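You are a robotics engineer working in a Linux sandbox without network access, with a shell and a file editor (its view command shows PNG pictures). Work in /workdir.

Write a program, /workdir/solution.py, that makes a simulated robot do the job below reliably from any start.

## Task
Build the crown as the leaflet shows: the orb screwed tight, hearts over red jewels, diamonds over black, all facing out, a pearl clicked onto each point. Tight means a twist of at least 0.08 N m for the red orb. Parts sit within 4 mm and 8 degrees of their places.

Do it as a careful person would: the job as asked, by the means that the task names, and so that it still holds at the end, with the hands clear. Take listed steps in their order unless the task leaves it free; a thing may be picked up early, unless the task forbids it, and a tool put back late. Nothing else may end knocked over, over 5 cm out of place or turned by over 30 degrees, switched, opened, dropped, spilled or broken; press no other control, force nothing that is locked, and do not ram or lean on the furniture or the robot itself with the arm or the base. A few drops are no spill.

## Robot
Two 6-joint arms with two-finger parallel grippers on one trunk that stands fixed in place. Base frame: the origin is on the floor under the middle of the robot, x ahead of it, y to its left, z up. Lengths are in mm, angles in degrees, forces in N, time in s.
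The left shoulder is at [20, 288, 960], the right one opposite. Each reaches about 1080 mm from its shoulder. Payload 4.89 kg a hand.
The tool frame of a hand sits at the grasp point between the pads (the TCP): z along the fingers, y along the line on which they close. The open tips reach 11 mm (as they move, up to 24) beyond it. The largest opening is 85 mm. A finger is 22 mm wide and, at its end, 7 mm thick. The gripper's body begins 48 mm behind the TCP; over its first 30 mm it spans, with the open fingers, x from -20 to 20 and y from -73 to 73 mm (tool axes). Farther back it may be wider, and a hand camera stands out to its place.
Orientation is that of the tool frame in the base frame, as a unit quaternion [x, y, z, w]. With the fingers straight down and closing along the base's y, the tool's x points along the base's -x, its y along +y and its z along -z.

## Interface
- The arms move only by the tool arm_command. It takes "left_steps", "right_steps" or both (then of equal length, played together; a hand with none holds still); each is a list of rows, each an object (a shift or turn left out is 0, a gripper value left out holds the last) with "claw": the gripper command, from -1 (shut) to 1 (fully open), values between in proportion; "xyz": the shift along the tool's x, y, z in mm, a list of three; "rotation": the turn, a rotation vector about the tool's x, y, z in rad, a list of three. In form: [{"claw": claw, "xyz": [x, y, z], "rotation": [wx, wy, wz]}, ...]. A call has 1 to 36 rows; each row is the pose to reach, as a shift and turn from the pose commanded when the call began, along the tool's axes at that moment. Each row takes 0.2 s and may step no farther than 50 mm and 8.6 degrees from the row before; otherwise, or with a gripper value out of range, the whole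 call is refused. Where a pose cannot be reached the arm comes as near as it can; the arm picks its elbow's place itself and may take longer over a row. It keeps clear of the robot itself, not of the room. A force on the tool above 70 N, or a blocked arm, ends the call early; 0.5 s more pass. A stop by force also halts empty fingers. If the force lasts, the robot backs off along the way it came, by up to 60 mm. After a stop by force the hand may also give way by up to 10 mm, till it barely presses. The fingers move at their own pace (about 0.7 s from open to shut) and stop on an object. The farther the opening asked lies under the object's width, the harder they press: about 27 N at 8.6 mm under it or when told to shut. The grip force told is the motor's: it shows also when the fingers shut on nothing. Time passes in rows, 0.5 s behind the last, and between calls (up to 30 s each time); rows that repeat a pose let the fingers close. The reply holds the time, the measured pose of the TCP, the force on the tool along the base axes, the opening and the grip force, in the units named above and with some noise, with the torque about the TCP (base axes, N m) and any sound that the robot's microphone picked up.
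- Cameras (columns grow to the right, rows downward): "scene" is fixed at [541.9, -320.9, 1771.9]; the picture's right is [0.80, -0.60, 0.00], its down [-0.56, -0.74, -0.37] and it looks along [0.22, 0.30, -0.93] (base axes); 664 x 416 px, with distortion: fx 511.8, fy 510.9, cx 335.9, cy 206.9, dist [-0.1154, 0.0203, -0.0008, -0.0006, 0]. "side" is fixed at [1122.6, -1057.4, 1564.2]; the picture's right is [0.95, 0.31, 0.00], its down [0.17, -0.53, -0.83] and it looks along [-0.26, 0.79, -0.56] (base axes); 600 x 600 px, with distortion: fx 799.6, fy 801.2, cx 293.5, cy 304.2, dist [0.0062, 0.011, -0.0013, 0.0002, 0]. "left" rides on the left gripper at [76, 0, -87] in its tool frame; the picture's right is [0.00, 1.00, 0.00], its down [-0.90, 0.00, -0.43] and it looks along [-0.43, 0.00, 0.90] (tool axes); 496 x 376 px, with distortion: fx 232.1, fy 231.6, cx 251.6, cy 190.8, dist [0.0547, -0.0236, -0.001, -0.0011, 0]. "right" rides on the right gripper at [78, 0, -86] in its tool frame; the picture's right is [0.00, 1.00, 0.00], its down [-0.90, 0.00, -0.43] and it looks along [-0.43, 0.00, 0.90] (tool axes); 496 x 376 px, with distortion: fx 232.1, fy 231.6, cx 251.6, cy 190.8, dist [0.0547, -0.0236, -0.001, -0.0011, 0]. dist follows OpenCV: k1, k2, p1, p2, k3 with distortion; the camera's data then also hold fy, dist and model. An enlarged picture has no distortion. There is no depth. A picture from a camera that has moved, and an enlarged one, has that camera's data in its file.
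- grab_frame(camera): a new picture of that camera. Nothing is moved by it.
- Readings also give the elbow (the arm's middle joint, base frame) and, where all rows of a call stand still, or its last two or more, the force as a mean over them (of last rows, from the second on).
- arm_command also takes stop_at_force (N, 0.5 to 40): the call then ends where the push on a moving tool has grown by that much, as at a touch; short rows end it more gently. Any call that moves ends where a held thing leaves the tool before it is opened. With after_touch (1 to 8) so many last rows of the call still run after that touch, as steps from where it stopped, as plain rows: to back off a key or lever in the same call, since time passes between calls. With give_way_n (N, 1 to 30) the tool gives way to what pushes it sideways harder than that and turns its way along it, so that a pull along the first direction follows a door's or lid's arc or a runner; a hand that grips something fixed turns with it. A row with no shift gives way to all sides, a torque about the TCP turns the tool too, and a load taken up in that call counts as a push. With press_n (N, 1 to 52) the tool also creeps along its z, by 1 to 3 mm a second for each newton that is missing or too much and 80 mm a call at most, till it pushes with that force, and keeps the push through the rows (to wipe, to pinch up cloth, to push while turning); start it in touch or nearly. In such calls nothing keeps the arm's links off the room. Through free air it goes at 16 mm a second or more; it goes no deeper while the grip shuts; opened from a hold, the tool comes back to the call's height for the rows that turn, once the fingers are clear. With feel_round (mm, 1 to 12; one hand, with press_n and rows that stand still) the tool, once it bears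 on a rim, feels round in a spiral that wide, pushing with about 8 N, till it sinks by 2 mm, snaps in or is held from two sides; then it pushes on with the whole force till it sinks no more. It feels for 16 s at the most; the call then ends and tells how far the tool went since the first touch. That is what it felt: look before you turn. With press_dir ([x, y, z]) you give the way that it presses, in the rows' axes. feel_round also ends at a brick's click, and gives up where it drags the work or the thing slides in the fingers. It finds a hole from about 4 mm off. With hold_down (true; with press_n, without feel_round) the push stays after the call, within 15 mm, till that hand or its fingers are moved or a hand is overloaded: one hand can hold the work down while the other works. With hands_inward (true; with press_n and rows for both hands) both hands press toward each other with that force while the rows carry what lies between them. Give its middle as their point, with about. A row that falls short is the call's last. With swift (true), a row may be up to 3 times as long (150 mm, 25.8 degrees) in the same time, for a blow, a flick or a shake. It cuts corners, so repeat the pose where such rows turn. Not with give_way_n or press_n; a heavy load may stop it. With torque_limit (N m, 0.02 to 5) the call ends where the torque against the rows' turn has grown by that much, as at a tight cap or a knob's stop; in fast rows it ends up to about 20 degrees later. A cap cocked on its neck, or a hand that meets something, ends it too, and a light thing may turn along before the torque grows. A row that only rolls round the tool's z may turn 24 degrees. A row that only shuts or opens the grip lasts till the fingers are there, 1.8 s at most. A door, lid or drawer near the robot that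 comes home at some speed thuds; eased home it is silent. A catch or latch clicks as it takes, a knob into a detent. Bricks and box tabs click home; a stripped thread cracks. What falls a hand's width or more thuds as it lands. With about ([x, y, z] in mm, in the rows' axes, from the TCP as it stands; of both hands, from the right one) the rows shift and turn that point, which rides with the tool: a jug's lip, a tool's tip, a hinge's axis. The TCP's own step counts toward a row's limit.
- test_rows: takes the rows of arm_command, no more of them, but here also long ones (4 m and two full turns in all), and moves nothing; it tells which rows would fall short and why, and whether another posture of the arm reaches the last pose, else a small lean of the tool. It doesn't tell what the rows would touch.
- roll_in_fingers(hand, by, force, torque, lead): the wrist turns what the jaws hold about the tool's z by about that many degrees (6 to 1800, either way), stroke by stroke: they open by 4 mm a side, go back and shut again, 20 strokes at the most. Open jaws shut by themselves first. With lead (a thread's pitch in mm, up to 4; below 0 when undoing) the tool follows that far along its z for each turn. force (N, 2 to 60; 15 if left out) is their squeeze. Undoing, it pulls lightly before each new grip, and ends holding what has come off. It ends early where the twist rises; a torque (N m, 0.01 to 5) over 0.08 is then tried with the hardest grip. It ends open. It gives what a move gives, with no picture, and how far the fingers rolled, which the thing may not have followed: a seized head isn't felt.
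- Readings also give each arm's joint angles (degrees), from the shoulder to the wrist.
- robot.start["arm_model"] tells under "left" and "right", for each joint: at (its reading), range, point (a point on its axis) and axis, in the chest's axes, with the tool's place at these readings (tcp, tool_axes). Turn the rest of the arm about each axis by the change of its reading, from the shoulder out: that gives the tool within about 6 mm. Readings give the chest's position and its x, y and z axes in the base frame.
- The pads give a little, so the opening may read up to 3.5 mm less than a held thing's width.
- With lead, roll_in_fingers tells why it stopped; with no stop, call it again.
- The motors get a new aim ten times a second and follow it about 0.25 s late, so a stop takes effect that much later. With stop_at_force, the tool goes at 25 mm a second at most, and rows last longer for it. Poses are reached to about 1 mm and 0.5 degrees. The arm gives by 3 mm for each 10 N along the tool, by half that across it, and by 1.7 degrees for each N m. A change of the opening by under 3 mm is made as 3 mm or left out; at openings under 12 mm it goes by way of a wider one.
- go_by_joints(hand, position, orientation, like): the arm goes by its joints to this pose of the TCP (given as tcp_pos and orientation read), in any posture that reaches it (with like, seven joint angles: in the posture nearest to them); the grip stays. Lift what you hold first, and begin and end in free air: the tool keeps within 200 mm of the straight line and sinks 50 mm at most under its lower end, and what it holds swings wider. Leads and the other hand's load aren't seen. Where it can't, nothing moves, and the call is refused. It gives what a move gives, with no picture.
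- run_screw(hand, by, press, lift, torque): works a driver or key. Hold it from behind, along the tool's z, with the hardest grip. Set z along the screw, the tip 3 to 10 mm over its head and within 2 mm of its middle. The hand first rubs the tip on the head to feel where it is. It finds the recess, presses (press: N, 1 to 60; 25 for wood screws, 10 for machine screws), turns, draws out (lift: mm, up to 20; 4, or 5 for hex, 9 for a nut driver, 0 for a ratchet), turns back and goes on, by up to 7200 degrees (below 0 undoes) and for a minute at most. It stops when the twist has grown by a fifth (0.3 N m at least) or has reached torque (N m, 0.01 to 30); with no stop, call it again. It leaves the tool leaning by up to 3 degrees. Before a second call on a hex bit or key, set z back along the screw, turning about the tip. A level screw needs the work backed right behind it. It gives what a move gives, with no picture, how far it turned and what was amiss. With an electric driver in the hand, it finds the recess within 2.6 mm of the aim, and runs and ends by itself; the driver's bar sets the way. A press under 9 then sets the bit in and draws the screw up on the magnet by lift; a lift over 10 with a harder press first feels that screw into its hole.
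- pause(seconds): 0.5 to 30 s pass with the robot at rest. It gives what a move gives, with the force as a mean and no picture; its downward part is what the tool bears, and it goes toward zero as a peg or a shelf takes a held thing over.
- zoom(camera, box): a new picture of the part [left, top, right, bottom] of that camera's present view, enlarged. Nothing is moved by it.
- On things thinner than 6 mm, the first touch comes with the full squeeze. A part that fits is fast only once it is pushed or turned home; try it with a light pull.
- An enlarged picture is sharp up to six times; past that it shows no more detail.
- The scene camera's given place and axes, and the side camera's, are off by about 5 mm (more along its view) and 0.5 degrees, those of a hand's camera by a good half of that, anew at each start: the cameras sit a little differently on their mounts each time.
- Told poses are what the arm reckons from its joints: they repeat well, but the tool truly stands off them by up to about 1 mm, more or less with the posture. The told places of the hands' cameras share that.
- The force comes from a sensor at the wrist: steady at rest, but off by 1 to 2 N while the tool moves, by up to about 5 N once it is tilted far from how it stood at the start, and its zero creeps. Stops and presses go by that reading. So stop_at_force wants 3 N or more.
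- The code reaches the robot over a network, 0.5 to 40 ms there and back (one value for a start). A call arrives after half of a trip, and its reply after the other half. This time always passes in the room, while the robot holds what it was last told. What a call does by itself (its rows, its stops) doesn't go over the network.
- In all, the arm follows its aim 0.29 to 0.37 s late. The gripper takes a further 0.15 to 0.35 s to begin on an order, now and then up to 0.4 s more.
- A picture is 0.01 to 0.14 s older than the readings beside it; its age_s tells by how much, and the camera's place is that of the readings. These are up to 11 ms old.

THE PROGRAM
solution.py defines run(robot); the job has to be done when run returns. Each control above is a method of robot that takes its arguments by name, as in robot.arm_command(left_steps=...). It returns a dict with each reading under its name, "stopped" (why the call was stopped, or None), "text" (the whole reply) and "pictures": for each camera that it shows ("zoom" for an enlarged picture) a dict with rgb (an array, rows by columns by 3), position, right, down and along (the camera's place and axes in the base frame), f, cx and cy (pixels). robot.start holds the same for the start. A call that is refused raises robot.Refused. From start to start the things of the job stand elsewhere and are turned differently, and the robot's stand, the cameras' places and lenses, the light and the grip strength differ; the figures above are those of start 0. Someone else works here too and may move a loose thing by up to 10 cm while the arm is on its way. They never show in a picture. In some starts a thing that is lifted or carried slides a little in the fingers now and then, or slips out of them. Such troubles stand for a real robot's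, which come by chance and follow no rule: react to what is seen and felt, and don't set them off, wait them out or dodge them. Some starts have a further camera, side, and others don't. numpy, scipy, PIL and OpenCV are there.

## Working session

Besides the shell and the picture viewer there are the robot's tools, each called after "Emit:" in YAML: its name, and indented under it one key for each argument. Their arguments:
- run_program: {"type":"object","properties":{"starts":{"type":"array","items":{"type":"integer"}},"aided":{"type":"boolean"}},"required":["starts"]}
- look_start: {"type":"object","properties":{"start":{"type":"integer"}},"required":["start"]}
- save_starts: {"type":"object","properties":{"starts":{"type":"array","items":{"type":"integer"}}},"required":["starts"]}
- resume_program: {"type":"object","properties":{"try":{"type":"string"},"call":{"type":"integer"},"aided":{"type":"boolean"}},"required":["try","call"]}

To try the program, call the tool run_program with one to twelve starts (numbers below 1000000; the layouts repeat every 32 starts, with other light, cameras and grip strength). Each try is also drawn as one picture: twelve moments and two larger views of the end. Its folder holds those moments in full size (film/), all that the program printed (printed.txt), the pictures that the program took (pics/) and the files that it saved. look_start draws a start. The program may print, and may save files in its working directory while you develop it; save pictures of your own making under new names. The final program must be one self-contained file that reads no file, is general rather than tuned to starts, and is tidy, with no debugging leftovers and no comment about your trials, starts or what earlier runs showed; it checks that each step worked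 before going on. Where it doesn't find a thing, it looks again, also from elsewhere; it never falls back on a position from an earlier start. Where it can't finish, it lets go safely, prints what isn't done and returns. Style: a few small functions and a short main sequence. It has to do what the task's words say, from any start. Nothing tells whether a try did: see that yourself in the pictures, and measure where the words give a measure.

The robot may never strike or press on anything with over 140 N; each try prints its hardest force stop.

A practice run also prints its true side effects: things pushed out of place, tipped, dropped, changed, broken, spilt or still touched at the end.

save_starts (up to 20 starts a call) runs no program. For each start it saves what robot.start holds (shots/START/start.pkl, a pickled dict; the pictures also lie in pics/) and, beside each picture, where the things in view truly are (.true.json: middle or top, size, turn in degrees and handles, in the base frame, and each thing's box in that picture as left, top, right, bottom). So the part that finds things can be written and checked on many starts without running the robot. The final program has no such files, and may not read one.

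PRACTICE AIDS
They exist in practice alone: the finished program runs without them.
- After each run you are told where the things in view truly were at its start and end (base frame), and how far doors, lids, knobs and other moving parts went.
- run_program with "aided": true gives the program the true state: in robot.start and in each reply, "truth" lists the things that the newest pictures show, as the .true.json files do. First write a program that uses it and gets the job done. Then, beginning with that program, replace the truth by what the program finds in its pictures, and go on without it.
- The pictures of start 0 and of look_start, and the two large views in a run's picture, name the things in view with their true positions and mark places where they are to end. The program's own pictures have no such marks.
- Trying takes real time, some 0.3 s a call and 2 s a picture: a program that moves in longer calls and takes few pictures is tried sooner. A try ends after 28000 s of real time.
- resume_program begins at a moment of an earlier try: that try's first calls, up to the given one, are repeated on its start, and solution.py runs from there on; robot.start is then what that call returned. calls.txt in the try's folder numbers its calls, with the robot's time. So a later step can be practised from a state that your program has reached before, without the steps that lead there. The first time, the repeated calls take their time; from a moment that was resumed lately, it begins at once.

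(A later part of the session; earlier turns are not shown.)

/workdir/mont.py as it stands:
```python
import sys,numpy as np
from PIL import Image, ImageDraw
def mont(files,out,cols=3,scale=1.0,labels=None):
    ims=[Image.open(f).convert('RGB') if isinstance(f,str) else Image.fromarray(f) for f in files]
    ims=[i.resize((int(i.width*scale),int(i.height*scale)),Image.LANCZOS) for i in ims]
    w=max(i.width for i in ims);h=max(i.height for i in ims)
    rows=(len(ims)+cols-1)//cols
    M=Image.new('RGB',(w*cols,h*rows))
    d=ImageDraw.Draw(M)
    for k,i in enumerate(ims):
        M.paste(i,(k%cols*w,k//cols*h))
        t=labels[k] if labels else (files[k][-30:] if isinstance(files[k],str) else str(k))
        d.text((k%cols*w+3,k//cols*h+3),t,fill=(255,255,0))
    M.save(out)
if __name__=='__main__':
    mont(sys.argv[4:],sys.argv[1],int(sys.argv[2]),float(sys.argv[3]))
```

View /workdir/v/a.png

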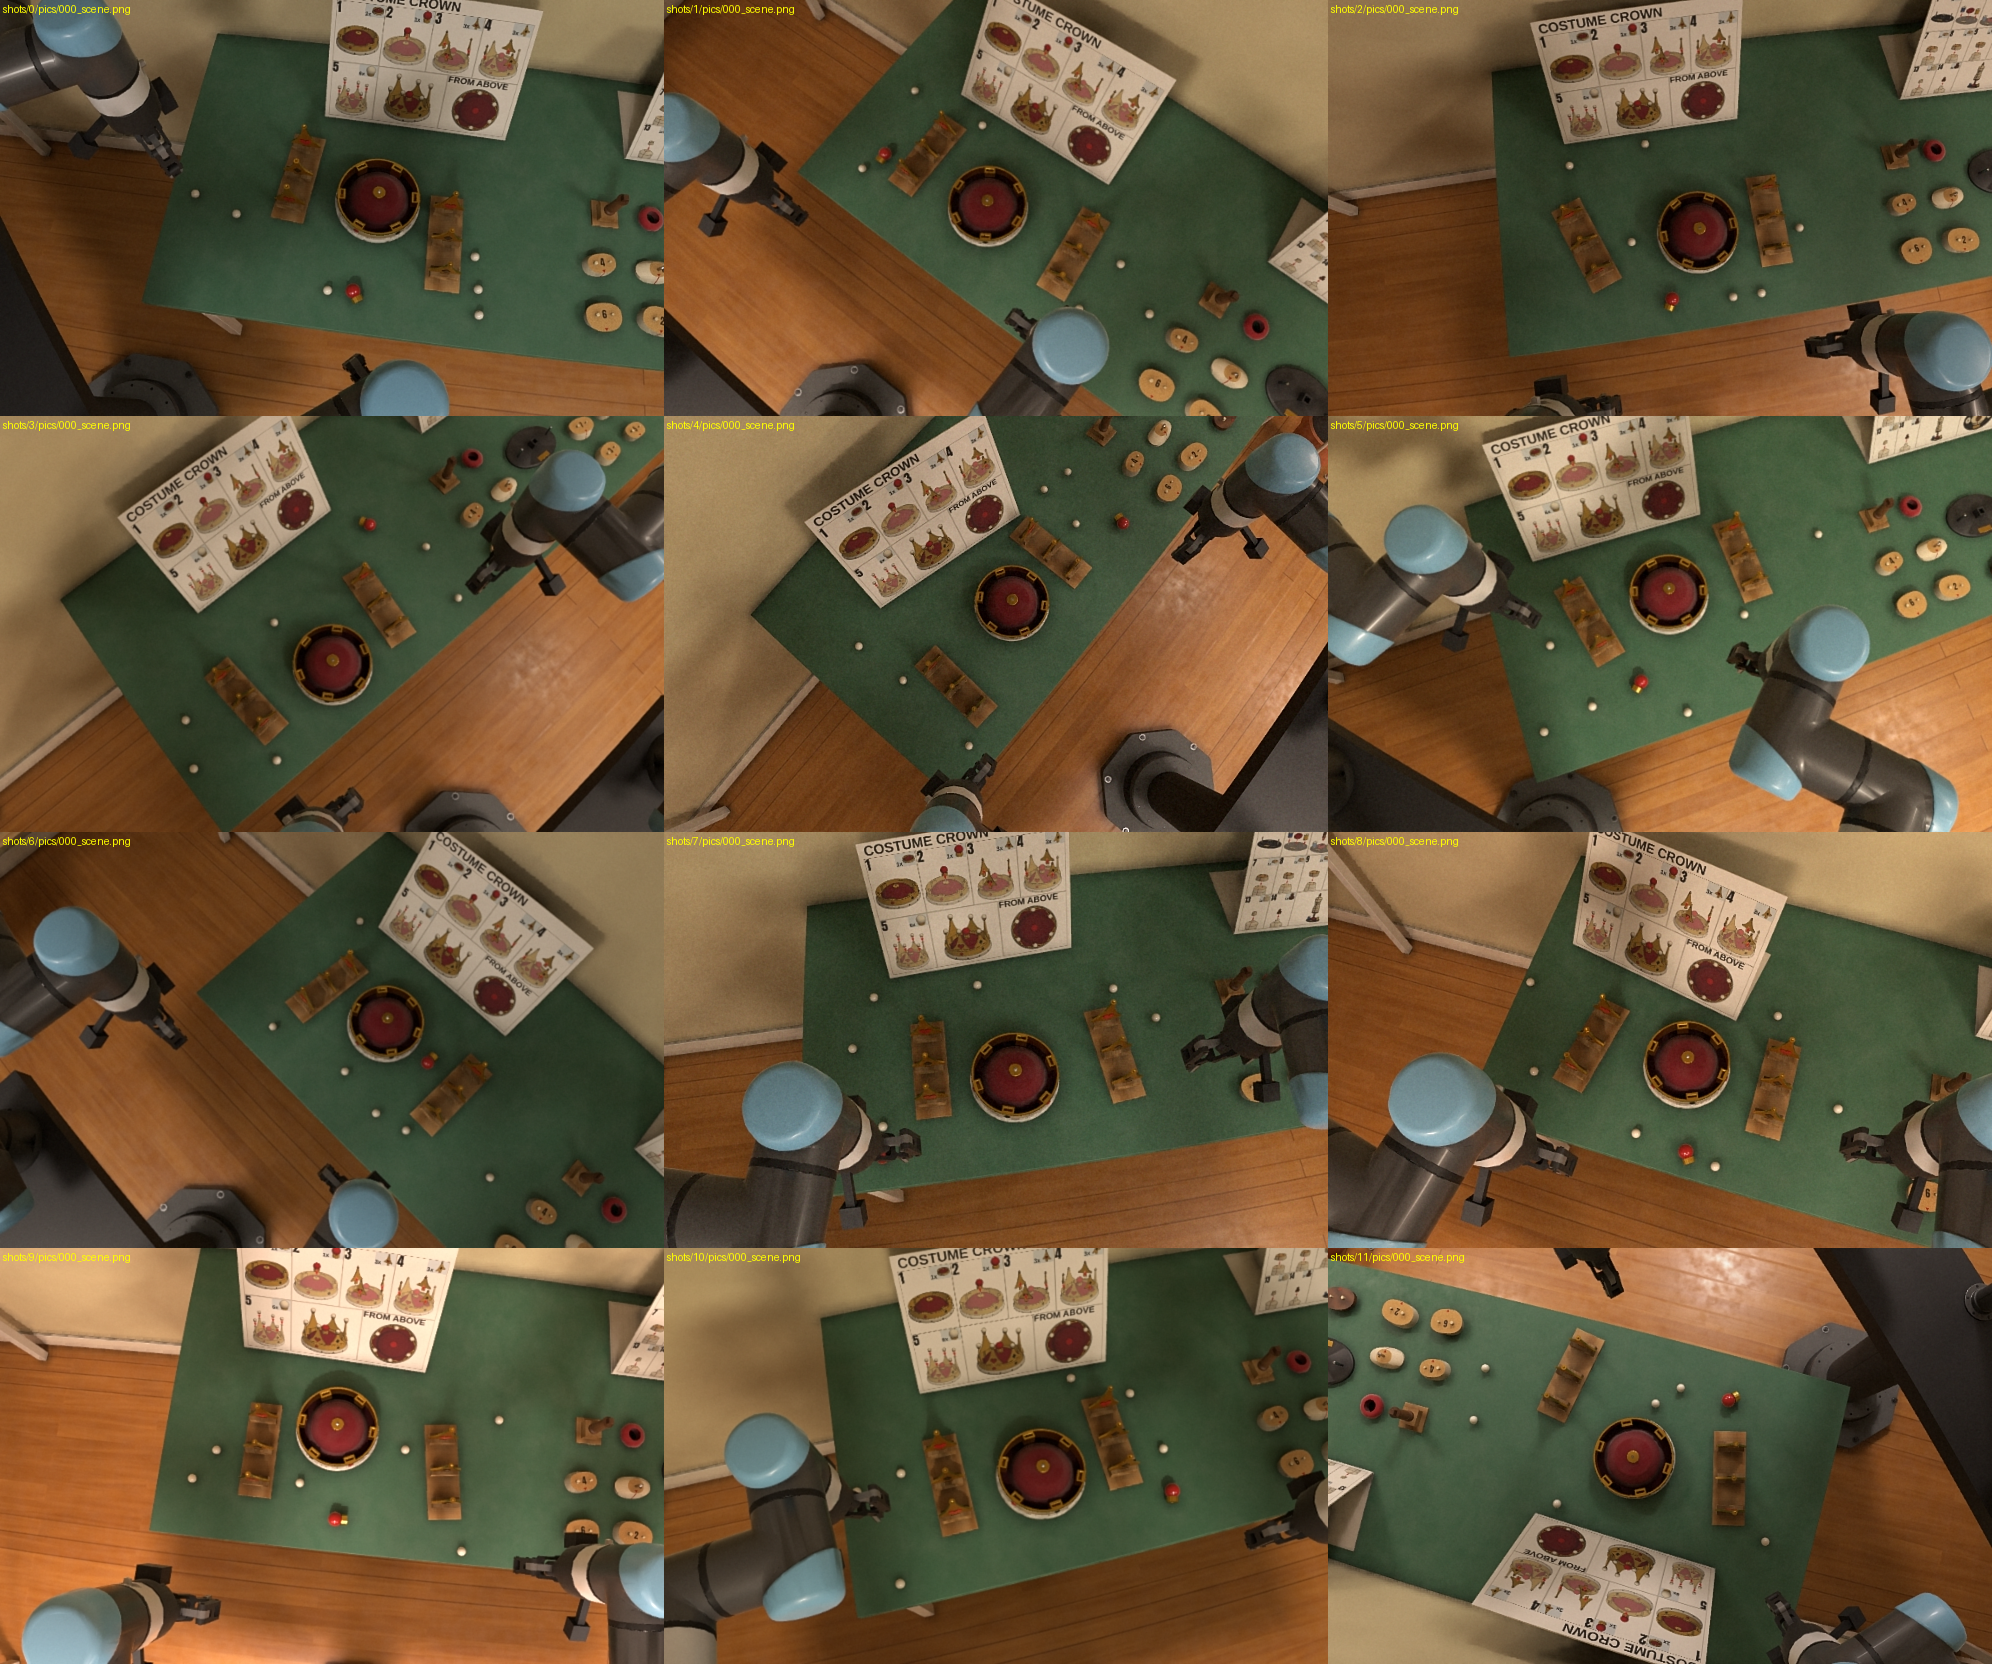

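```bash
cd /workdir; cat > solution.py <<'E'
import numpy as np, pickle
from PIL import Image
def run(robot):
    def z(cam,box,name):
        r=robot.zoom(camera=cam,box=box)
        p=r['pictures']['zoom']
        print(name,r['t'],{k:(v.shape if k=='rgb' else v) for k,v in p.items()})
        Image.fromarray(p['rgb']).save(name+'.png')
    z('scene',[320,0,550,145],'z_leaf')
    z('side',[400,150,600,430],'z_leaf2')
    z('scene',[325,150,430,250],'z_crown')
    z('side',[270,300,410,420],'z_crown2')
    z('side',[235,235,375,340],'z_blk')
    z('side',[260,360,420,520],'z_blk2')
    z('side',[180,350,250,420],'z_orb')
    print([m for m in dir(robot) if not m.startswith('_')])
    print(robot.start.keys())
E
```

```text
(no output)
```

Emit:
run_program:
  starts: [0]
  aided: true

```text
start 0: the program crashed; ended at 0 s after 1 calls; force stops 0; side effects: none; picture: runs/003_start0/film.png
truly, at the start (base frame, mm): crown band middle [860.0, -39.0, 776.0], turned 49.0 degrees; tall heart point middle [708.0, 69.0, 799.0], turned -50.0 degrees; short diamond point middle [868.0, -245.0, 788.0], turned -45.0 degrees; tall heart point middle [816.0, 159.0, 799.0], turned -50.0 degrees; short diamond point middle [762.0, 114.0, 788.0], turned -50.0 degrees; tall heart point middle [966.0, -146.0, 799.0], turned -45.0 degrees; short diamond point middle [917.0, -196.0, 788.0], turned -45.0 degrees; pearl middle [556.0, 216.0, 750.0], turned -114.0 degrees; pearl middle [903.0, -314.0, 750.0], turned 83.0 degrees; pearl middle [603.0, 122.0, 750.0], turned -49.0 degrees; pearl middle [945.0, -259.0, 750.0], turned -121.0 degrees; pearl middle [659.0, -129.0, 750.0], turned -48.0 degrees; pearl middle [869.0, -354.0, 750.0], turned 3.0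 degrees; red orb middle [698.0, -167.0, 754.0], turned -100.0 degrees; slotted block middle [762.0, 114.0, 753.0], turned -50.0 degrees
truly, at the end (base frame, mm): crown band middle [860.0, -39.0, 776.0], turned 49.0 degrees; tall heart point middle [708.0, 69.0, 799.0], turned -50.0 degrees; short diamond point middle [868.0, -245.0, 788.0], turned -45.0 degrees; tall heart point middle [816.0, 159.0, 799.0], turned -50.0 degrees; short diamond point middle [762.0, 114.0, 788.0], turned -50.0 degrees; tall heart point middle [966.0, -146.0, 799.0], turned -45.0 degrees; short diamond point middle [917.0, -196.0, 788.0], turned -45.0 degrees; pearl middle [556.0, 216.0, 750.0], turned -114.0 degrees; pearl middle [903.0, -314.0, 750.0], turned 83.0 degrees; pearl middle [603.0, 122.0, 750.0], turned -49.0 degrees; pearl middle [945.0, -259.0, 750.0], turned -121.0 degrees; pearl middle [659.0, -129.0, 750.0], turned -48.0 degrees; pearl middle [869.0, -354.0, 750.0], turned 3.0 degrees; red orb middle [698.0, -167.0, 754.0], turned -100.0 degrees; slotted block middle [762.0, 114.0, 753.0], turned -50.0 degrees
Traceback (most recent call last):
  File "solution.py", line 9, in run
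    z('scene',[320,0,550,145],'z_leaf')
    ~^^^^^^^^^^^^^^^^^^^^^^^^^^^^^^^^^^
  File "solution.py", line 7, in z
    print(name,r['t'],{k:(v.shape if k=='rgb' else v) for k,v in p.items()})
               ~^^^^^
KeyError: 't'
```

```bash
cd /workdir; sed -i "s/r\['t'\],/list(r.keys()),/" solution.py; ls -R runs | head -30
```

```text
runs:
003_start0

runs/003_start0:
calls.txt
film
film.png
pics
printed.txt
solution.py

runs/003_start0/film:
00_0s.png
01_0s.png
02_0s.png
03_0s.png
04_0s.png
05_0s.png
06_0s.png
07_0s.png
08_0s.png
09_0s.png
10_0s.png
11_0s.png

runs/003_start0/pics:
000_left.json
000_left.png
000_right.json
000_right.png
```

Emit:
run_program:
  starts: [0]
  aided: true

```text
start 0: the program ran to its end; ended at 1 s after 7 calls; force stops 0; side effects: none; picture: runs/004_start0/film.png
truly, at the start (base frame, mm): crown band middle [860.0, -39.0, 776.0], turned 49.0 degrees; tall heart point middle [708.0, 69.0, 799.0], turned -50.0 degrees; short diamond point middle [868.0, -245.0, 788.0], turned -45.0 degrees; tall heart point middle [816.0, 159.0, 799.0], turned -50.0 degrees; short diamond point middle [762.0, 114.0, 788.0], turned -50.0 degrees; tall heart point middle [966.0, -146.0, 799.0], turned -45.0 degrees; short diamond point middle [917.0, -196.0, 788.0], turned -45.0 degrees; pearl middle [556.0, 216.0, 750.0], turned -114.0 degrees; pearl middle [903.0, -314.0, 750.0], turned 83.0 degrees; pearl middle [603.0, 122.0, 750.0], turned -49.0 degrees; pearl middle [945.0, -259.0, 750.0], turned -121.0 degrees; pearl middle [659.0, -129.0, 750.0], turned -48.0 degrees; pearl middle [869.0, -354.0, 750.0], turned 3.0 degrees; red orb middle [698.0, -167.0, 754.0], turned -100.0 degrees; slotted block middle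 [762.0, 114.0, 753.0], turned -50.0 degrees
truly, at the end (base frame, mm): crown band middle [860.0, -39.0, 776.0], turned 49.0 degrees; tall heart point middle [708.0, 69.0, 799.0], turned -50.0 degrees; short diamond point middle [868.0, -245.0, 788.0], turned -45.0 degrees; tall heart point middle [816.0, 159.0, 799.0], turned -50.0 degrees; short diamond point middle [762.0, 114.0, 788.0], turned -50.0 degrees; tall heart point middle [966.0, -146.0, 799.0], turned -45.0 degrees; short diamond point middle [917.0, -196.0, 788.0], turned -45.0 degrees; pearl middle [556.0, 216.0, 750.0], turned -114.0 degrees; pearl middle [903.0, -314.0, 750.0], turned 83.0 degrees; pearl middle [603.0, 122.0, 750.0], turned -49.0 degrees; pearl middle [945.0, -259.0, 750.0], turned -121.0 degrees; pearl middle [659.0, -129.0, 750.0], turned -48.0 degrees; pearl middle [869.0, -354.0, 750.0], turned 3.0 degrees; red orb middle [698.0, -167.0, 754.0], turned -100.0 degrees; slotted block middle [762.0, 114.0, 753.0], turned -50.0 degrees
es; it has an f, cx and cy of its own', 'truth', 'pictures'] {'position': array([ 1122.6, -1057.4,  1564.2]), 'right': array([0.9518, 0.3067, 0.    ]), 'down': array([ 0.1702, -0.5283, -0.8318]), 'along': array([-0.2551,  0.7917, -0.555 ]), 'f': 1717.9, 'cx': -58.6, 'cy': 330.1, 'age_s': 0.086, 'rgb': (600, 600, 3)}
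z_crown ['stopped', 'text', '4.12 times; it has an f, cx and cy of its own', 'truth', 'pictures'] {'position': array([ 541.9, -320.9, 1771.9]), 'right': array([ 0.7987, -0.6017,  0.    ]), 'down': array([-0.5582, -0.7409, -0.3735]), 'along': array([ 0.2248,  0.2983, -0.9276]), 'f': 2109.3, 'cx': 159.4, 'cy': 235.9, 'age_s': 0.092, 'rgb': (415, 664, 3)}
z_crown2 ['stopped', 'text', '4.29 times; it has an f, cx and cy of its own', 'truth', 'pictures'] {'position': array([ 1122.6, -1057.4,  1564.2]), 'right': array([0.9518, 0.3067, 0.    ]), 'down': array([ 0.1702, -0.5283, -0.8318]), 'along': array([-0.2551,  0.7917, -0.555 ]), 'f': 3427.8, 'cx': 100.5, 'cy': 61.0, 'age_s': 0.086, 'rgb': (600, 600, 3)}
z_blk ['stopped', 'text', '4.28 times; it has an f, cx and cy of its own', 'truth', 'pictures'] {'position': array([ 1122.6, -1057.4,  1564.2]), 'right': array([0.9518, 0.3067, 0.    ]), 'down': array([ 0.1702, -0.5283, -0.8318]), 'along': array([-0.2551,  0.7917, -0.555 ]), 'f': 3425.8, 'cx': 250.7, 'cy': 371.3, 'age_s': 0.11, 'rgb': (600, 600, 3)}
z_blk2 ['stopped', 'text', '3.75 times; it has an f, cx and cy of its own', 'truth', 'pictures'] {'position': array([ 1122.6, -1057.4,  1564.2]), 'right': array([0.9518, 0.3067, 0.    ]), 'down': array([ 0.1702, -0.5283, -0.8318]), 'along': array([-0.2551,  0.7917, -0.555 ]), 'f': 2998.2, 'cx': 125.5, 'cy': -208.4, 'age_s': 0.101, 'rgb': (600, 600, 3)}
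z_orb ['stopped', 'text', '8.57 times; it has an f, cx and cy of its own', 'truth', 'pictures'] {'position': array([ 1122.6, -1057.4,  1564.2]), 'right': array([0.9518, 0.3067, 0.    ]), 'down': array([ 0.1702, -0.5283, -0.8318]), 'along': array([-0.2551,  0.7917, -0.555 ]), 'f': 6851.6, 'cx': 972.9, 'cy': -391.2, 'age_s': 0.081, 'rgb': (600, 600, 3)}
['Refused', 'start']
dict_keys(['stopped', 'text', 't', 'left_tcp_pos', 'left_orientation', 'left_force', 'left_wrist_torque', 'left_width', 'left_grasp_force', 'left_joint angles', 'left_elbow', 'right_tcp_pos', 'right_orientation', 'right_force', 'right_wrist_torque', 'right_width', 'right_grasp_force', 'right_joint angles', 'right_elbow', 'chest position', 'chest axes', 'truth', 'pictures', 'arm_model'])
```

```bash
cd /workdir; ls runs/004_start0; cd runs/004_start0; python3 ../../mont.py ../../v/a.png 3 1 z_leaf.png z_leaf2.png z_crown.png z_crown2.png z_blk.png z_blk2.png z_orb.png; head -c 1500 printed.txt
```

```text
calls.txt
film
film.png
pics
printed.txt
solution.py
z_blk.png
z_blk2.png
z_crown.png
z_crown2.png
z_leaf.png
z_leaf2.png
z_orb.png
z_leaf ['stopped', 'text', '2.70 times; it has an f, cx and cy of its own', 'truth', 'pictures'] {'position': array([ 541.9, -320.9, 1771.9]), 'right': array([ 0.7987, -0.6017,  0.    ]), 'down': array([-0.5582, -0.7409, -0.3735]), 'along': array([ 0.2248,  0.2983, -0.9276]), 'f': 1383.0, 'cx': 52.5, 'cy': 582.6, 'age_s': 0.101, 'rgb': (415, 664, 3)}
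z_leaf2 ['stopped', 'text', '2.15 times; it has an f, cx and cy of its own', 'truth', 'pictures'] {'position': array([ 1122.6, -1057.4,  1564.2]), 'right': array([0.9518, 0.3067, 0.    ]), 'down': array([ 0.1702, -0.5283, -0.8318]), 'along': array([-0.2551,  0.7917, -0.555 ]), 'f': 1717.9, 'cx': -58.6, 'cy': 330.1, 'age_s': 0.086, 'rgb': (600, 600, 3)}
z_crown ['stopped', 'text', '4.12 times; it has an f, cx and cy of its own', 'truth', 'pictures'] {'position': array([ 541.9, -320.9, 1771.9]), 'right': array([ 0.7987, -0.6017,  0.    ]), 'down': array([-0.5582, -0.7409, -0.3735]), 'along': array([ 0.2248,  0.2983, -0.9276]), 'f': 2109.3, 'cx': 159.4, 'cy': 235.9, 'age_s': 0.092, 'rgb': (415, 664, 3)}
z_crown2 ['stopped', 'text', '4.29 times; it has an f, cx and cy of its own', 'truth', 'pictures'] {'position': array([ 1122.6, -1057.4,  1564.2]), 'right': array([0.9518, 0.3067, 0.    ]), 'down': array([ 0.1702, -0.5283, -0.8318]), 'along': array([-0.2551,  0.7917, -0.555 ]), 'f': 3427.8, 'cx': 100.5, 'cy': 61.0, 'age_s': 0.086, 'rgb': (600, 600, 3)}
z_blk ['stopped', 'text', '4.28 times; it has an f, cx and cy of its own', 'truth'
```

View /workdir/v/a.png

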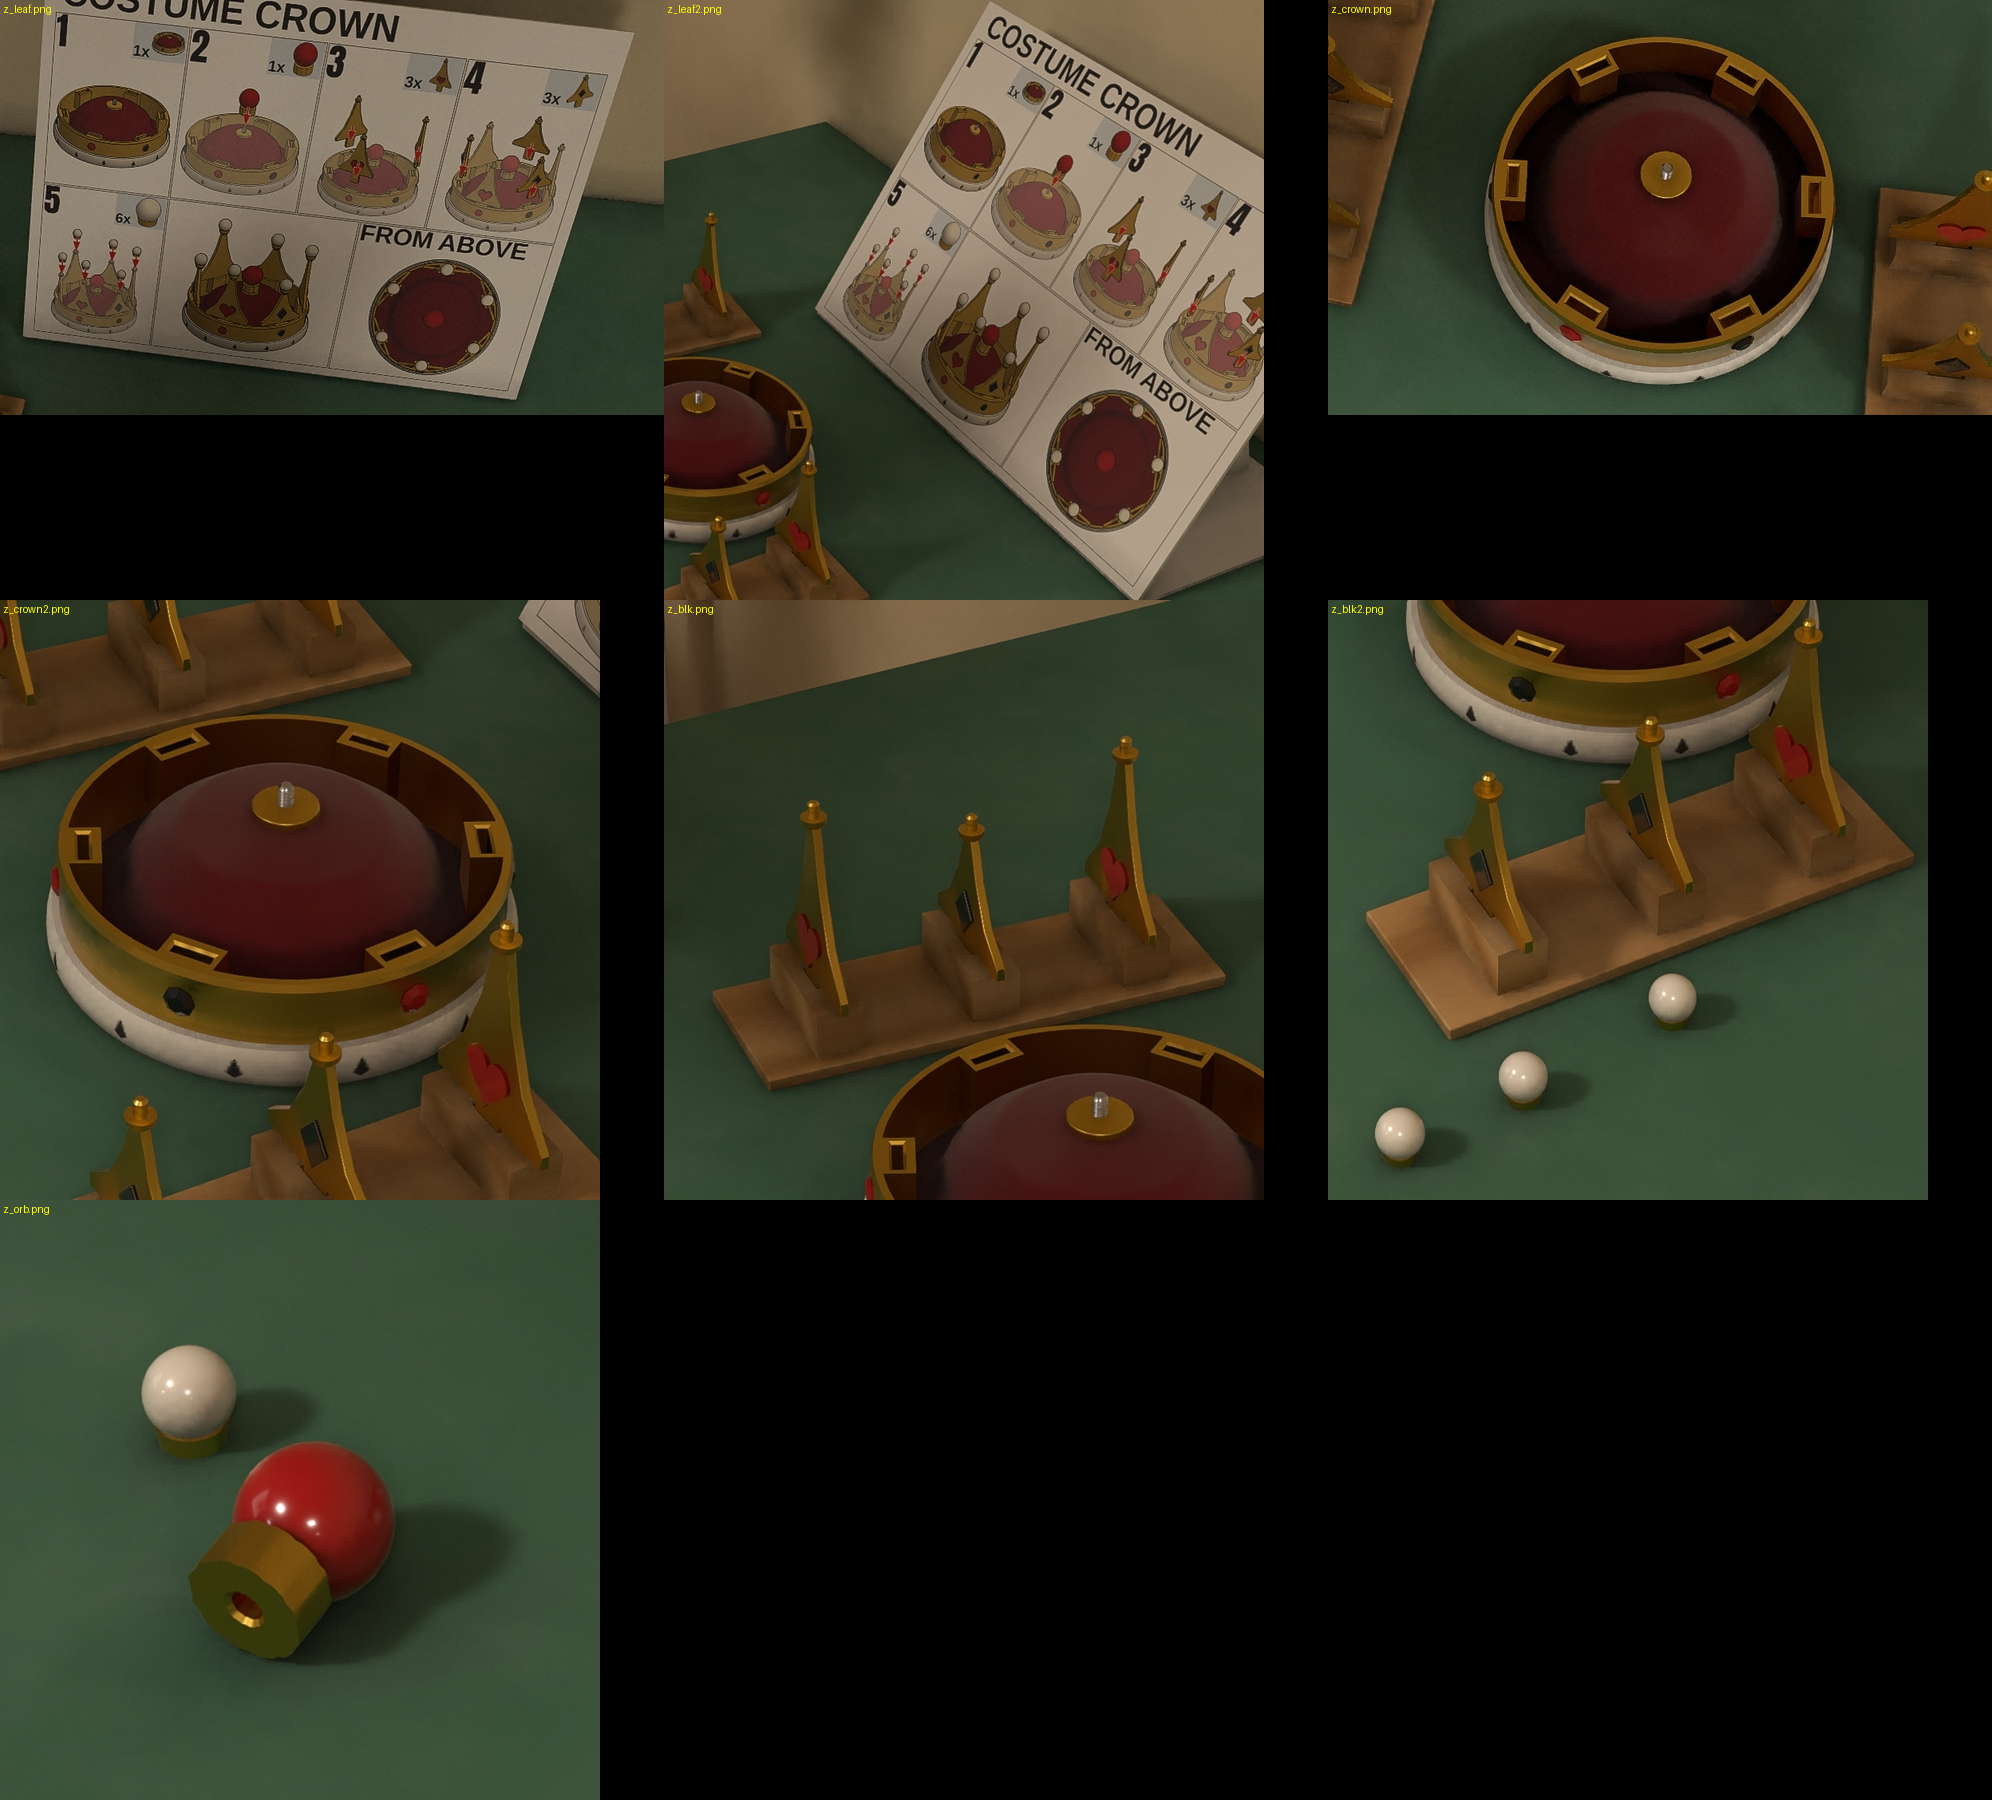

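```bash
cd /workdir; cat > truth.py <<'E'
import json,pickle,glob,numpy as np
def things(s):
    th={}
    for f in glob.glob(f'/workdir/shots/{s}/pics/*.true.json'):
        for t in json.load(open(f))['things']:
            th[(t['name'],tuple(t['centre']))]=t
    return list(th.values())
def start(s): return pickle.load(open(f'/workdir/shots/{s}/start.pkl','rb'))
E
python3 - <<'E'
from truth import *
B={'L':np.array([60,420]),'R':np.array([60,-420])}
def d(t):
    p=np.array(t['centre'][:2]); a={k:np.linalg.norm(p-b) for k,b in B.items()}; k=min(a,key=a.get); return '%s%d'%(k,a[k])
names=set()
for s in range(32):
    th=things(s); names|={t['name'] for t in th}
    g=lambda n:[t for t in th if n in t['name']]
    c=g('crown')[0]
    print(s,'crown',c['centre'][:2],[int(np.linalg.norm(np.array(c['centre'][:2])-b)) for b in B.values()],'orb',d(g('orb')[0]),'pts',[d(t)+t['name'][6 if 'short' in t['name'] else 5]+'/%d'%t['yaw'] for t in sorted(g('point'),key=lambda t:(t['centre'][1]>c['centre'][1],t['centre'][0]))],'pearls',sorted(d(t) for t in g('pearl')))
print(names)
E
```

```text
0 crown [860.0, -39.0] [922, 886] orb R686 pts ['R826d/-45', 'R885d/-45', 'R946h/-45', 'L736h/-50', 'L765d/-50', 'L799h/-50'] pearls ['L536', 'L619', 'R665', 'R811', 'R849', 'R899']
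1 crown [796.0, -54.0] [875, 821] orb L720 pts ['R709d/-86', 'R779d/-86', 'R849h/-86', 'L742h/-90', 'L808d/-90', 'L874h/-90'] pearls ['L662', 'L882', 'L954', 'R670', 'R750', 'R804']
2 crown [809.0, -77.0] [898, 823] orb L736 pts ['R708d/-91', 'R775d/-91', 'R844h/-91', 'L745h/-69', 'L798d/-69', 'L855h/-69'] pearls ['L1059', 'L826', 'L976', 'R636', 'R662', 'R733']
3 crown [734.0, 4.0] [792, 796] orb R899 pts ['R696d/-97', 'R757d/-97', 'R821h/-97', 'L703h/-86', 'L769d/-86', 'L835h/-86'] pearls ['L618', 'L691', 'L792', 'L919', 'R611', 'R754']
4 crown [857.0, -76.0] [938, 868] orb R718 pts ['R759d/-90', 'R827d/-90', 'R896h/-90', 'L746h/-94', 'L813d/-94', 'L881h/-94'] pearls ['L1028', 'L679', 'L895', 'R808', 'R908', 'R926']
5 crown [769.0, -62.0] [857, 794] orb R595 pts ['R843d/-44', 'R903d/-44', 'R964h/-44', 'L671h/-33', 'L671d/-33', 'L677h/-33'] pearls ['L486', 'L567', 'R1012', 'R528', 'R569', 'R764']
6 crown [868.0, 30.0] [897, 924] orb R873 pts ['R762d/-91', 'R828d/-91', 'R895h/-91', 'L742h/-95', 'L810d/-95', 'L879h/-95'] pearls ['L646', 'L771', 'L977', 'R702', 'R713', 'R716']
7 crown [783.0, -73.0] [875, 801] orb L640 pts ['R694d/-85', 'R763d/-85', 'R833h/-85', 'L770h/-91', 'L835d/-91', 'L900h/-91'] pearls ['L693', 'L849', 'L972', 'R1027', 'R817', 'R904']
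8 crown [819.0, 54.0] [842, 894] orb L714 pts ['R753d/-91', 'R817d/-91', 'R883h/-91', 'L698h/-100', 'L768d/-100', 'L838h/-100'] pearls ['L659', 'L668', 'L851', 'R679', 'R770', 'R977']
9 crown [913.0, 133.0] [899, 1016] orb L726 pts ['R778d/-84', 'R845d/-84', 'R913h/-84', 'L733h/-90', 'L802d/-90', 'L871h/-90'] pearls ['L712', 'L759', 'L780', 'R669', 'R916', 'R934']
10 crown [793.0, 13.0] [838, 851] orb R659 pts ['R754d/-90', 'R820d/-90', 'R887h/-90', 'L725h/-89', 'L792d/-89', 'L859h/-89'] pearls ['L589', 'L782', 'L811', 'R749', 'R891', 'R985']
11 crown [778.0, -95.0] [883, 788] orb R566 pts ['R693d/-56', 'R754d/-56', 'R817h/-56', 'R664h/-32', 'L669d/-32', 'L671h/-32'] pearls ['L599', 'R600', 'R662', 'R911', 'R975', 'R994']
12 crown [763.0, 83.0] [779, 864] orb L933 pts ['R767d/-94', 'R828d/-94', 'R892h/-94', 'L667h/-99', 'L737d/-99', 'L807h/-99'] pearls ['L619', 'L695', 'L927', 'R797', 'R809', 'R873']
13 crown [865.0, 13.0] [902, 914] orb L702 pts ['R654d/-72', 'R723d/-72', 'R794h/-72', 'L749h/-75', 'L807d/-75', 'L868h/-75'] pearls ['L611', 'L691', 'R658', 'R747', 'R770', 'R922']
14 crown [850.0, -140.0] [968, 838] orb L732 pts ['R708d/-97', 'R776d/-97', 'R843h/-97', 'L836h/-118', 'L904d/-118', 'L973h/-118'] pearls ['L713', 'L808', 'R644', 'R916', 'R919', 'R971']
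15 crown [898.0, -64.0] [967, 910] orb R791 pts ['R740d/-101', 'R806d/-101', 'R871h/-101', 'L810h/-65', 'L863d/-65', 'L916h/-65'] pearls ['L689', 'L804', 'R605', 'R712', 'R764', 'R778']
16 crown [848.0, -95.0] [941, 852] orb R665 pts ['R680d/-76', 'R750d/-76', 'R819h/-76', 'L763h/-90', 'L826d/-90', 'L891h/-90'] pearls ['L639', 'L726', 'L879', 'R613', 'R795', 'R859']
17 crown [901.0, -23.0] [950, 929] orb R760 pts ['R720d/-83', 'R789d/-83', 'R859h/-83', 'L666h/-94', 'L734d/-94', 'L802h/-94'] pearls ['L727', 'L775', 'L783', 'R613', 'R740', 'R886']
18 crown [788.0, 50.0] [816, 866] orb R675 pts ['R732d/-86', 'R799d/-86', 'R867h/-86', 'L710h/-95', 'L779d/-95', 'L848h/-95'] pearls ['L640', 'L675', 'L945', 'R794', 'R905', 'R957']
19 crown [866.0, 32.0] [894, 924] orb R676 pts ['R751d/-62', 'R819d/-62', 'R888h/-62', 'L713h/-81', 'L777d/-81', 'L842h/-81'] pearls ['L731', 'L851', 'L962', 'R637', 'R839', 'R955']
20 crown [838.0, -50.0] [908, 861] orb R664 pts ['R771d/-96', 'R836d/-96', 'R903h/-96', 'L772h/-90', 'L837d/-90', 'L904h/-90'] pearls ['L1003', 'L1021', 'L680', 'R646', 'R671', 'R758']
21 crown [808.0, 64.0] [828, 890] orb R811 pts ['R756d/-94', 'R818d/-94', 'R881h/-94', 'L753h/-87', 'L820d/-87', 'L887h/-87'] pearls ['L632', 'L706', 'L921', 'R1001', 'R704', 'R749']
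22 crown [839.0, 17.0] [877, 893] orb R669 pts ['R708d/-90', 'R773d/-90', 'R839h/-90', 'L649h/-82', 'L711d/-82', 'L774h/-82'] pearls ['L676', 'L705', 'L730', 'L998', 'R609', 'R703']
23 crown [905.0, -17.0] [951, 936] orb L699 pts ['R712d/-93', 'R778d/-93', 'R845h/-93', 'L772h/-94', 'L841d/-94', 'L910h/-94'] pearls ['L650', 'L657', 'L896', 'R693', 'R743', 'R763']
24 crown [783.0, 25.0] [823, 848] orb R630 pts ['R699d/-93', 'R764d/-93', 'R830h/-93', 'L725h/-90', 'L792d/-90', 'L859h/-90'] pearls ['L631', 'L644', 'L844', 'R693', 'R841', 'R967']
25 crown [791.0, -36.0] [861, 825] orb R634 pts ['R686d/-67', 'R755d/-67', 'R824h/-67', 'L712h/-89', 'L778d/-89', 'L845h/-89'] pearls ['L674', 'L773', 'L933', 'R576', 'R695', 'R933']
26 crown [895.0, -8.0] [938, 931] orb L749 pts ['R735d/-90', 'R801d/-90', 'R868h/-90', 'L656h/-100', 'L725d/-100', 'L794h/-100'] pearls ['L598', 'L673', 'L880', 'R754', 'R771', 'R903']
27 crown [821.0, -24.0] [881, 857] orb R623 pts ['R741d/-90', 'R808d/-90', 'R876h/-90', 'L726h/-53', 'L767d/-53', 'L812h/-53'] pearls ['L679', 'L923', 'R689', 'R777', 'R836', 'R837']
28 crown [923.0, -73.0] [993, 930] orb R803 pts ['R745d/-113', 'R803d/-113', 'R864h/-113', 'L728h/-73', 'L783d/-73', 'L841h/-73'] pearls ['L817', 'L831', 'R637', 'R670', 'R765', 'R876']
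29 crown [838.0, -114.0] [943, 836] orb R735 pts ['R645d/-113', 'R705d/-113', 'R766h/-113', 'L734h/-95', 'L800d/-95', 'L868h/-95'] pearls ['L616', 'L714', 'L772', 'R614', 'R632', 'R753']
30 crown [882.0, 6.0] [920, 925] orb R877 pts ['R649d/-84', 'R717d/-84', 'R786h/-84', 'L773h/-76', 'L835d/-76', 'L898h/-76'] pearls ['L662', 'L680', 'L772', 'L859', 'R713', 'R790']
31 crown [876.0, 81.0] [883, 957] orb R823 pts ['R775d/-89', 'R838d/-89', 'R902h/-89', 'L745h/-102', 'L814d/-102', 'L885h/-102'] pearls ['L641', 'L669', 'L707', 'L736', 'L801', 'R679']
{'pearl', 'short diamond point', 'red orb', 'tall heart point', 'slotted block', 'leaflet', 'crown band', 'rib section'}
```

```bash
cd /workdir; cat > kin.py <<'E'
import numpy as np
from scipy.spatial.transform import Rotation as Rot
def rv(v): return Rot.from_rotvec(v).as_matrix()
def rz(a): return rv([0,0,np.radians(a)])
def ry(a): return rv([0,np.radians(a),0])
def rx(a): return rv([np.radians(a),0,0])
DOWN=np.diag([-1.,1,-1])
class Kin:
    def __init__(s,start,hand):
        m=start['arm_model'][hand]; J=[0,1,3,4,5,6]
        s.at=np.array(m['at'])[J]; s.rng=np.array(m['range'])[J]
        o=np.array(start['chest position']); A=np.array(start['chest axes']).T
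        s.pt=np.array(m['point'])[J]@A.T+o; s.ax=np.array(m['axis'])[J]@A.T
        s.ax/=np.linalg.norm(s.ax,axis=1)[:,None]
        s.tcp=A@np.array(m['tcp'])+o; s.R=A@np.array(m['tool_axes']).T
    def fk(s,q):
        R=np.eye(3);t=np.zeros(3);P=[];Ax=[]
        for i in range(6):
            p=R@s.pt[i]+t;a=R@s.ax[i];P.append(p);Ax.append(a)
            D=rv(a*np.radians(q[i]-s.at[i]));R=D@R;t=D@(t-p)+p
        return R@s.tcp+t,R@s.R,np.array(P),np.array(Ax)
    def ik(s,p,R,q=None,n=60):
        q=s.at.copy() if q is None else q.copy()
        for _ in range(n):
            p0,R0,P,Ax=s.fk(q)
            e=np.r_[p-p0,300*Rot.from_matrix(R@R0.T).as_rotvec()]
            if np.linalg.norm(e)<.05: break
            J=np.vstack([np.cross(Ax,p0-P).T,300*Ax.T])
            d=np.degrees(np.linalg.solve(J.T@J+25*np.eye(6),J.T@e))
            q=q+d*min(1,15/np.abs(d).max())
            q[:5]=np.clip(q[:5],s.rng[:5,0],s.rng[:5,1])
        return q,np.linalg.norm(e)
E
python3 - <<'E'
from truth import *
from kin import *
st=start(0)
for h in('left','right'):
    k=Kin(st,h); sy=420 if h=='left' else -420
    for z in (760,820,900,960):
      for tilt in (0,15,30,45):
        q=None
        for r in range(700,1150,5):
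            a=np.radians(-25 if h=='left' else 25)
            p=np.array([60+r*np.cos(a),sy+r*np.sin(a),z])
            R=rz(np.degrees(a))@ry(-tilt)@DOWN
            q2,e=k.ik(p,R,q)
            if e>1: break
            q=q2
        print(h,z,tilt,r-5,np.round(q))
E
```

```text
left 760 0 925 [17. 85.  5. 90. 90. -8.]
left 760 15 985 [ 17.  87.   6. 107.  88.  -8.]
left 760 30 1030 [ 17.  87.  11. 128.  86.  -7.]
left 760 45 1060 [ 16.  92.  10. 147.  84.  -6.]
left 820 0 920 [17. 81.  4. 85. 90. -8.]
left 820 15 980 [ 17.  80.  10. 105.  88.  -8.]
left 820 30 1030 [ 17.  83.  12. 125.  86.  -7.]
left 820 45 1065 [ 16.  88.  11. 143.  84.  -6.]
left 900 0 905 [16. 74.  7. 81. 90. -9.]
left 900 15 970 [17. 75.  9. 99. 88. -8.]
left 900 30 1025 [ 16.  78.  11. 118.  86.  -7.]
left 900 45 1065 [ 16.  82.  10. 137.  84.  -6.]
left 960 0 890 [16. 71.  4. 75. 90. -9.]
left 960 15 955 [16. 69. 12. 96. 88. -8.]
left 960 30 1015 [ 16.  73.  12. 114.  86.  -7.]
left 960 45 1060 [ 16.  78.  10. 133.  84.  -6.]
right 760 0 925 [17. 84.  5. 90. 90. -8.]
right 760 15 985 [ 17.  86.   6. 108.  88.  -8.]
right 760 30 1030 [ 17.  87.  11. 128.  86.  -7.]
right 760 45 1060 [ 16.  92.  11. 147.  84.  -6.]
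right 820 0 920 [17. 81.  5. 85. 90. -8.]
right 820 15 980 [ 17.  80.  11. 106.  88.  -8.]
right 820 30 1030 [ 17.  83.  12. 125.  86.  -7.]
right 820 45 1065 [ 16.  88.  11. 143.  84.  -6.]
right 900 0 905 [16. 74.  7. 81. 90. -9.]
right 900 15 970 [16. 75. 10. 99. 88. -8.]
right 900 30 1025 [ 16.  78.  11. 119.  86.  -7.]
right 900 45 1065 [ 16.  82.  11. 137.  84.  -6.]
right 960 0 890 [16. 71.  5. 75. 90. -9.]
right 960 15 955 [16. 69. 12. 96. 88. -8.]
right 960 30 1015 [ 16.  73.  12. 114.  86.  -7.]
right 960 45 1060 [ 16.  78.  10. 133.  84.  -6.]
```

```bash
cd /workdir; cat > lib.py <<'E'
import numpy as np, pickle, cv2
from PIL import Image
from scipy.spatial.transform import Rotation as Rot
def rv(v): return Rot.from_rotvec(v).as_matrix()
def rz(a): return rv([0,0,np.radians(a)])
def ry(a): return rv([0,np.radians(a),0])
def rx(a): return rv([np.radians(a),0,0])
DOWN=np.diag([-1.,1,-1]); UP=np.array([0,0,1.])
V=lambda *a: np.array(a,float)
class Hand:
    def __init__(s,robot,name):
        s.robot=robot; s.n=name; s.read(robot.start); s.cp,s.cR=s.p.copy(),s.R.copy()
    def read(s,r):
        s.r=r; n=s.n
        s.p=np.array(r[n+'_tcp_pos']); s.R=Rot.from_quat(r[n+'_orientation']).as_matrix()
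        s.w=r[n+'_width']; s.F=np.array(r[n+'_force'])
    def rows(s,p,R,step=40,dang=8):
        d=s.cR.T@(p-s.cp); w=Rot.from_matrix(s.cR.T@R).as_rotvec()
        n=max(1,int(np.ceil(max(np.linalg.norm(d)/step,np.degrees(np.linalg.norm(w))/dang))))
        return [{'xyz':list(d*i/n),'rotation':list(w*i/n)} for i in range(1,n+1)]
    def move(s,p,R=None,step=40,dang=8,hold=0,claw=None,v=True,**kw):
        R=s.cR if R is None else R; p=np.array(p,float)
        rows=s.rows(p,R,step,dang)
        if len(rows)+hold>36:
            s.move((p+s.cp)/2,s.cR@rv(Rot.from_matrix(s.cR.T@R).as_rotvec()/2),step,dang,0,claw,v,**kw)
            return s.move(p,R,step,dang,hold,claw,v,**kw)
        rows+=[dict(rows[-1]) for _ in range(hold)]
        if claw is not None:
            for r in rows: r['claw']=claw
        r=s.robot.arm_command(**{s.n+'_steps':rows},**kw); s.read(r)
        if r['stopped'] or 'press_n' in kw: s.cp,s.cR=s.p.copy(),s.R.copy()
        else: s.cp,s.cR=p,R
        if v: s.show(p,R)
        return r
    def show(s,p=None,R=None):
        r=s.r;n=s.n
        e='' if p is None else 'err %s %s'%(np.round(s.p-p,1),np.round(np.degrees(Rot.from_matrix(s.R@R.T).as_rotvec()),2))
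        extra=[l for l in r['text'].split('\n') if not l.startswith(('left_','right_','chest','t:'))]
        print(n[0],'t',r.get('t'),s.p,e,'F',s.F,'T',r[n+'_wrist_torque'],'w',s.w,r[n+'_grasp_force'],r['stopped'] or '',extra or '')
    def grip(s,w,hold=1):
        return s.move(s.cp,s.cR,claw=max(-1,min(1,w/42.5-1)),hold=hold)
SHOT=[0]
def snap(robot,cam,name,box=None,hand=None):
    if box is None:
        r=robot.grab_frame(camera=cam); p=r['pictures'][cam]
    else:
        r=robot.zoom(camera=cam,box=[int(b) for b in box]); p=r['pictures']['zoom']
    Image.fromarray(p['rgb']).save(name+'.png')
    p=dict(p); p['truth']=r.get('truth')
    if hand is not None: p['tcp']=hand.p; p['R']=hand.R; p['w']=hand.w
    pickle.dump(p,open(name+'.pkl','wb'))
    return p
def truth(r,name): return [t for t in (r['truth']['things'] if isinstance(r['truth'],dict) else r['truth']) if name in t['name']]
E
cat > e1.py <<'E'
def run(robot):
    print(str(robot.start['truth'])[:600])
    L,R=Hand(robot,'left'),Hand(robot,'right')
    c=V(*truth(robot.start,'crown')[0]['centre'])
    r=R.move(V(700,-300,1000),DOWN)
    print(r.keys(), r['pictures'].keys()); print(r['text'])
    for w in (85,40,20,0):
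        R.grip(w); snap(robot,'right','f%d'%w,hand=R)
        snap(robot,'right','fz%d'%w,[251-60,190,251+60,376],hand=R)
    # side view of the fingers with the other camera
    R.move(V(600,-100,1000),rz(0)@DOWN)
    L.move(V(600,150,1000),rx(-75)@rz(-90)@DOWN)
    snap(robot,'left','g0',hand=L)
    R.move(V(600,-100,1000),rz(90)@DOWN)
    snap(robot,'left','g1',hand=L)
    snap(robot,'left','g1z',[150,90,350,240],hand=L)
    R.grip(18)
    snap(robot,'left','g2z',[150,90,350,240],hand=L)
E
cat lib.py e1.py > solution.py
```

```text
(no output)
```

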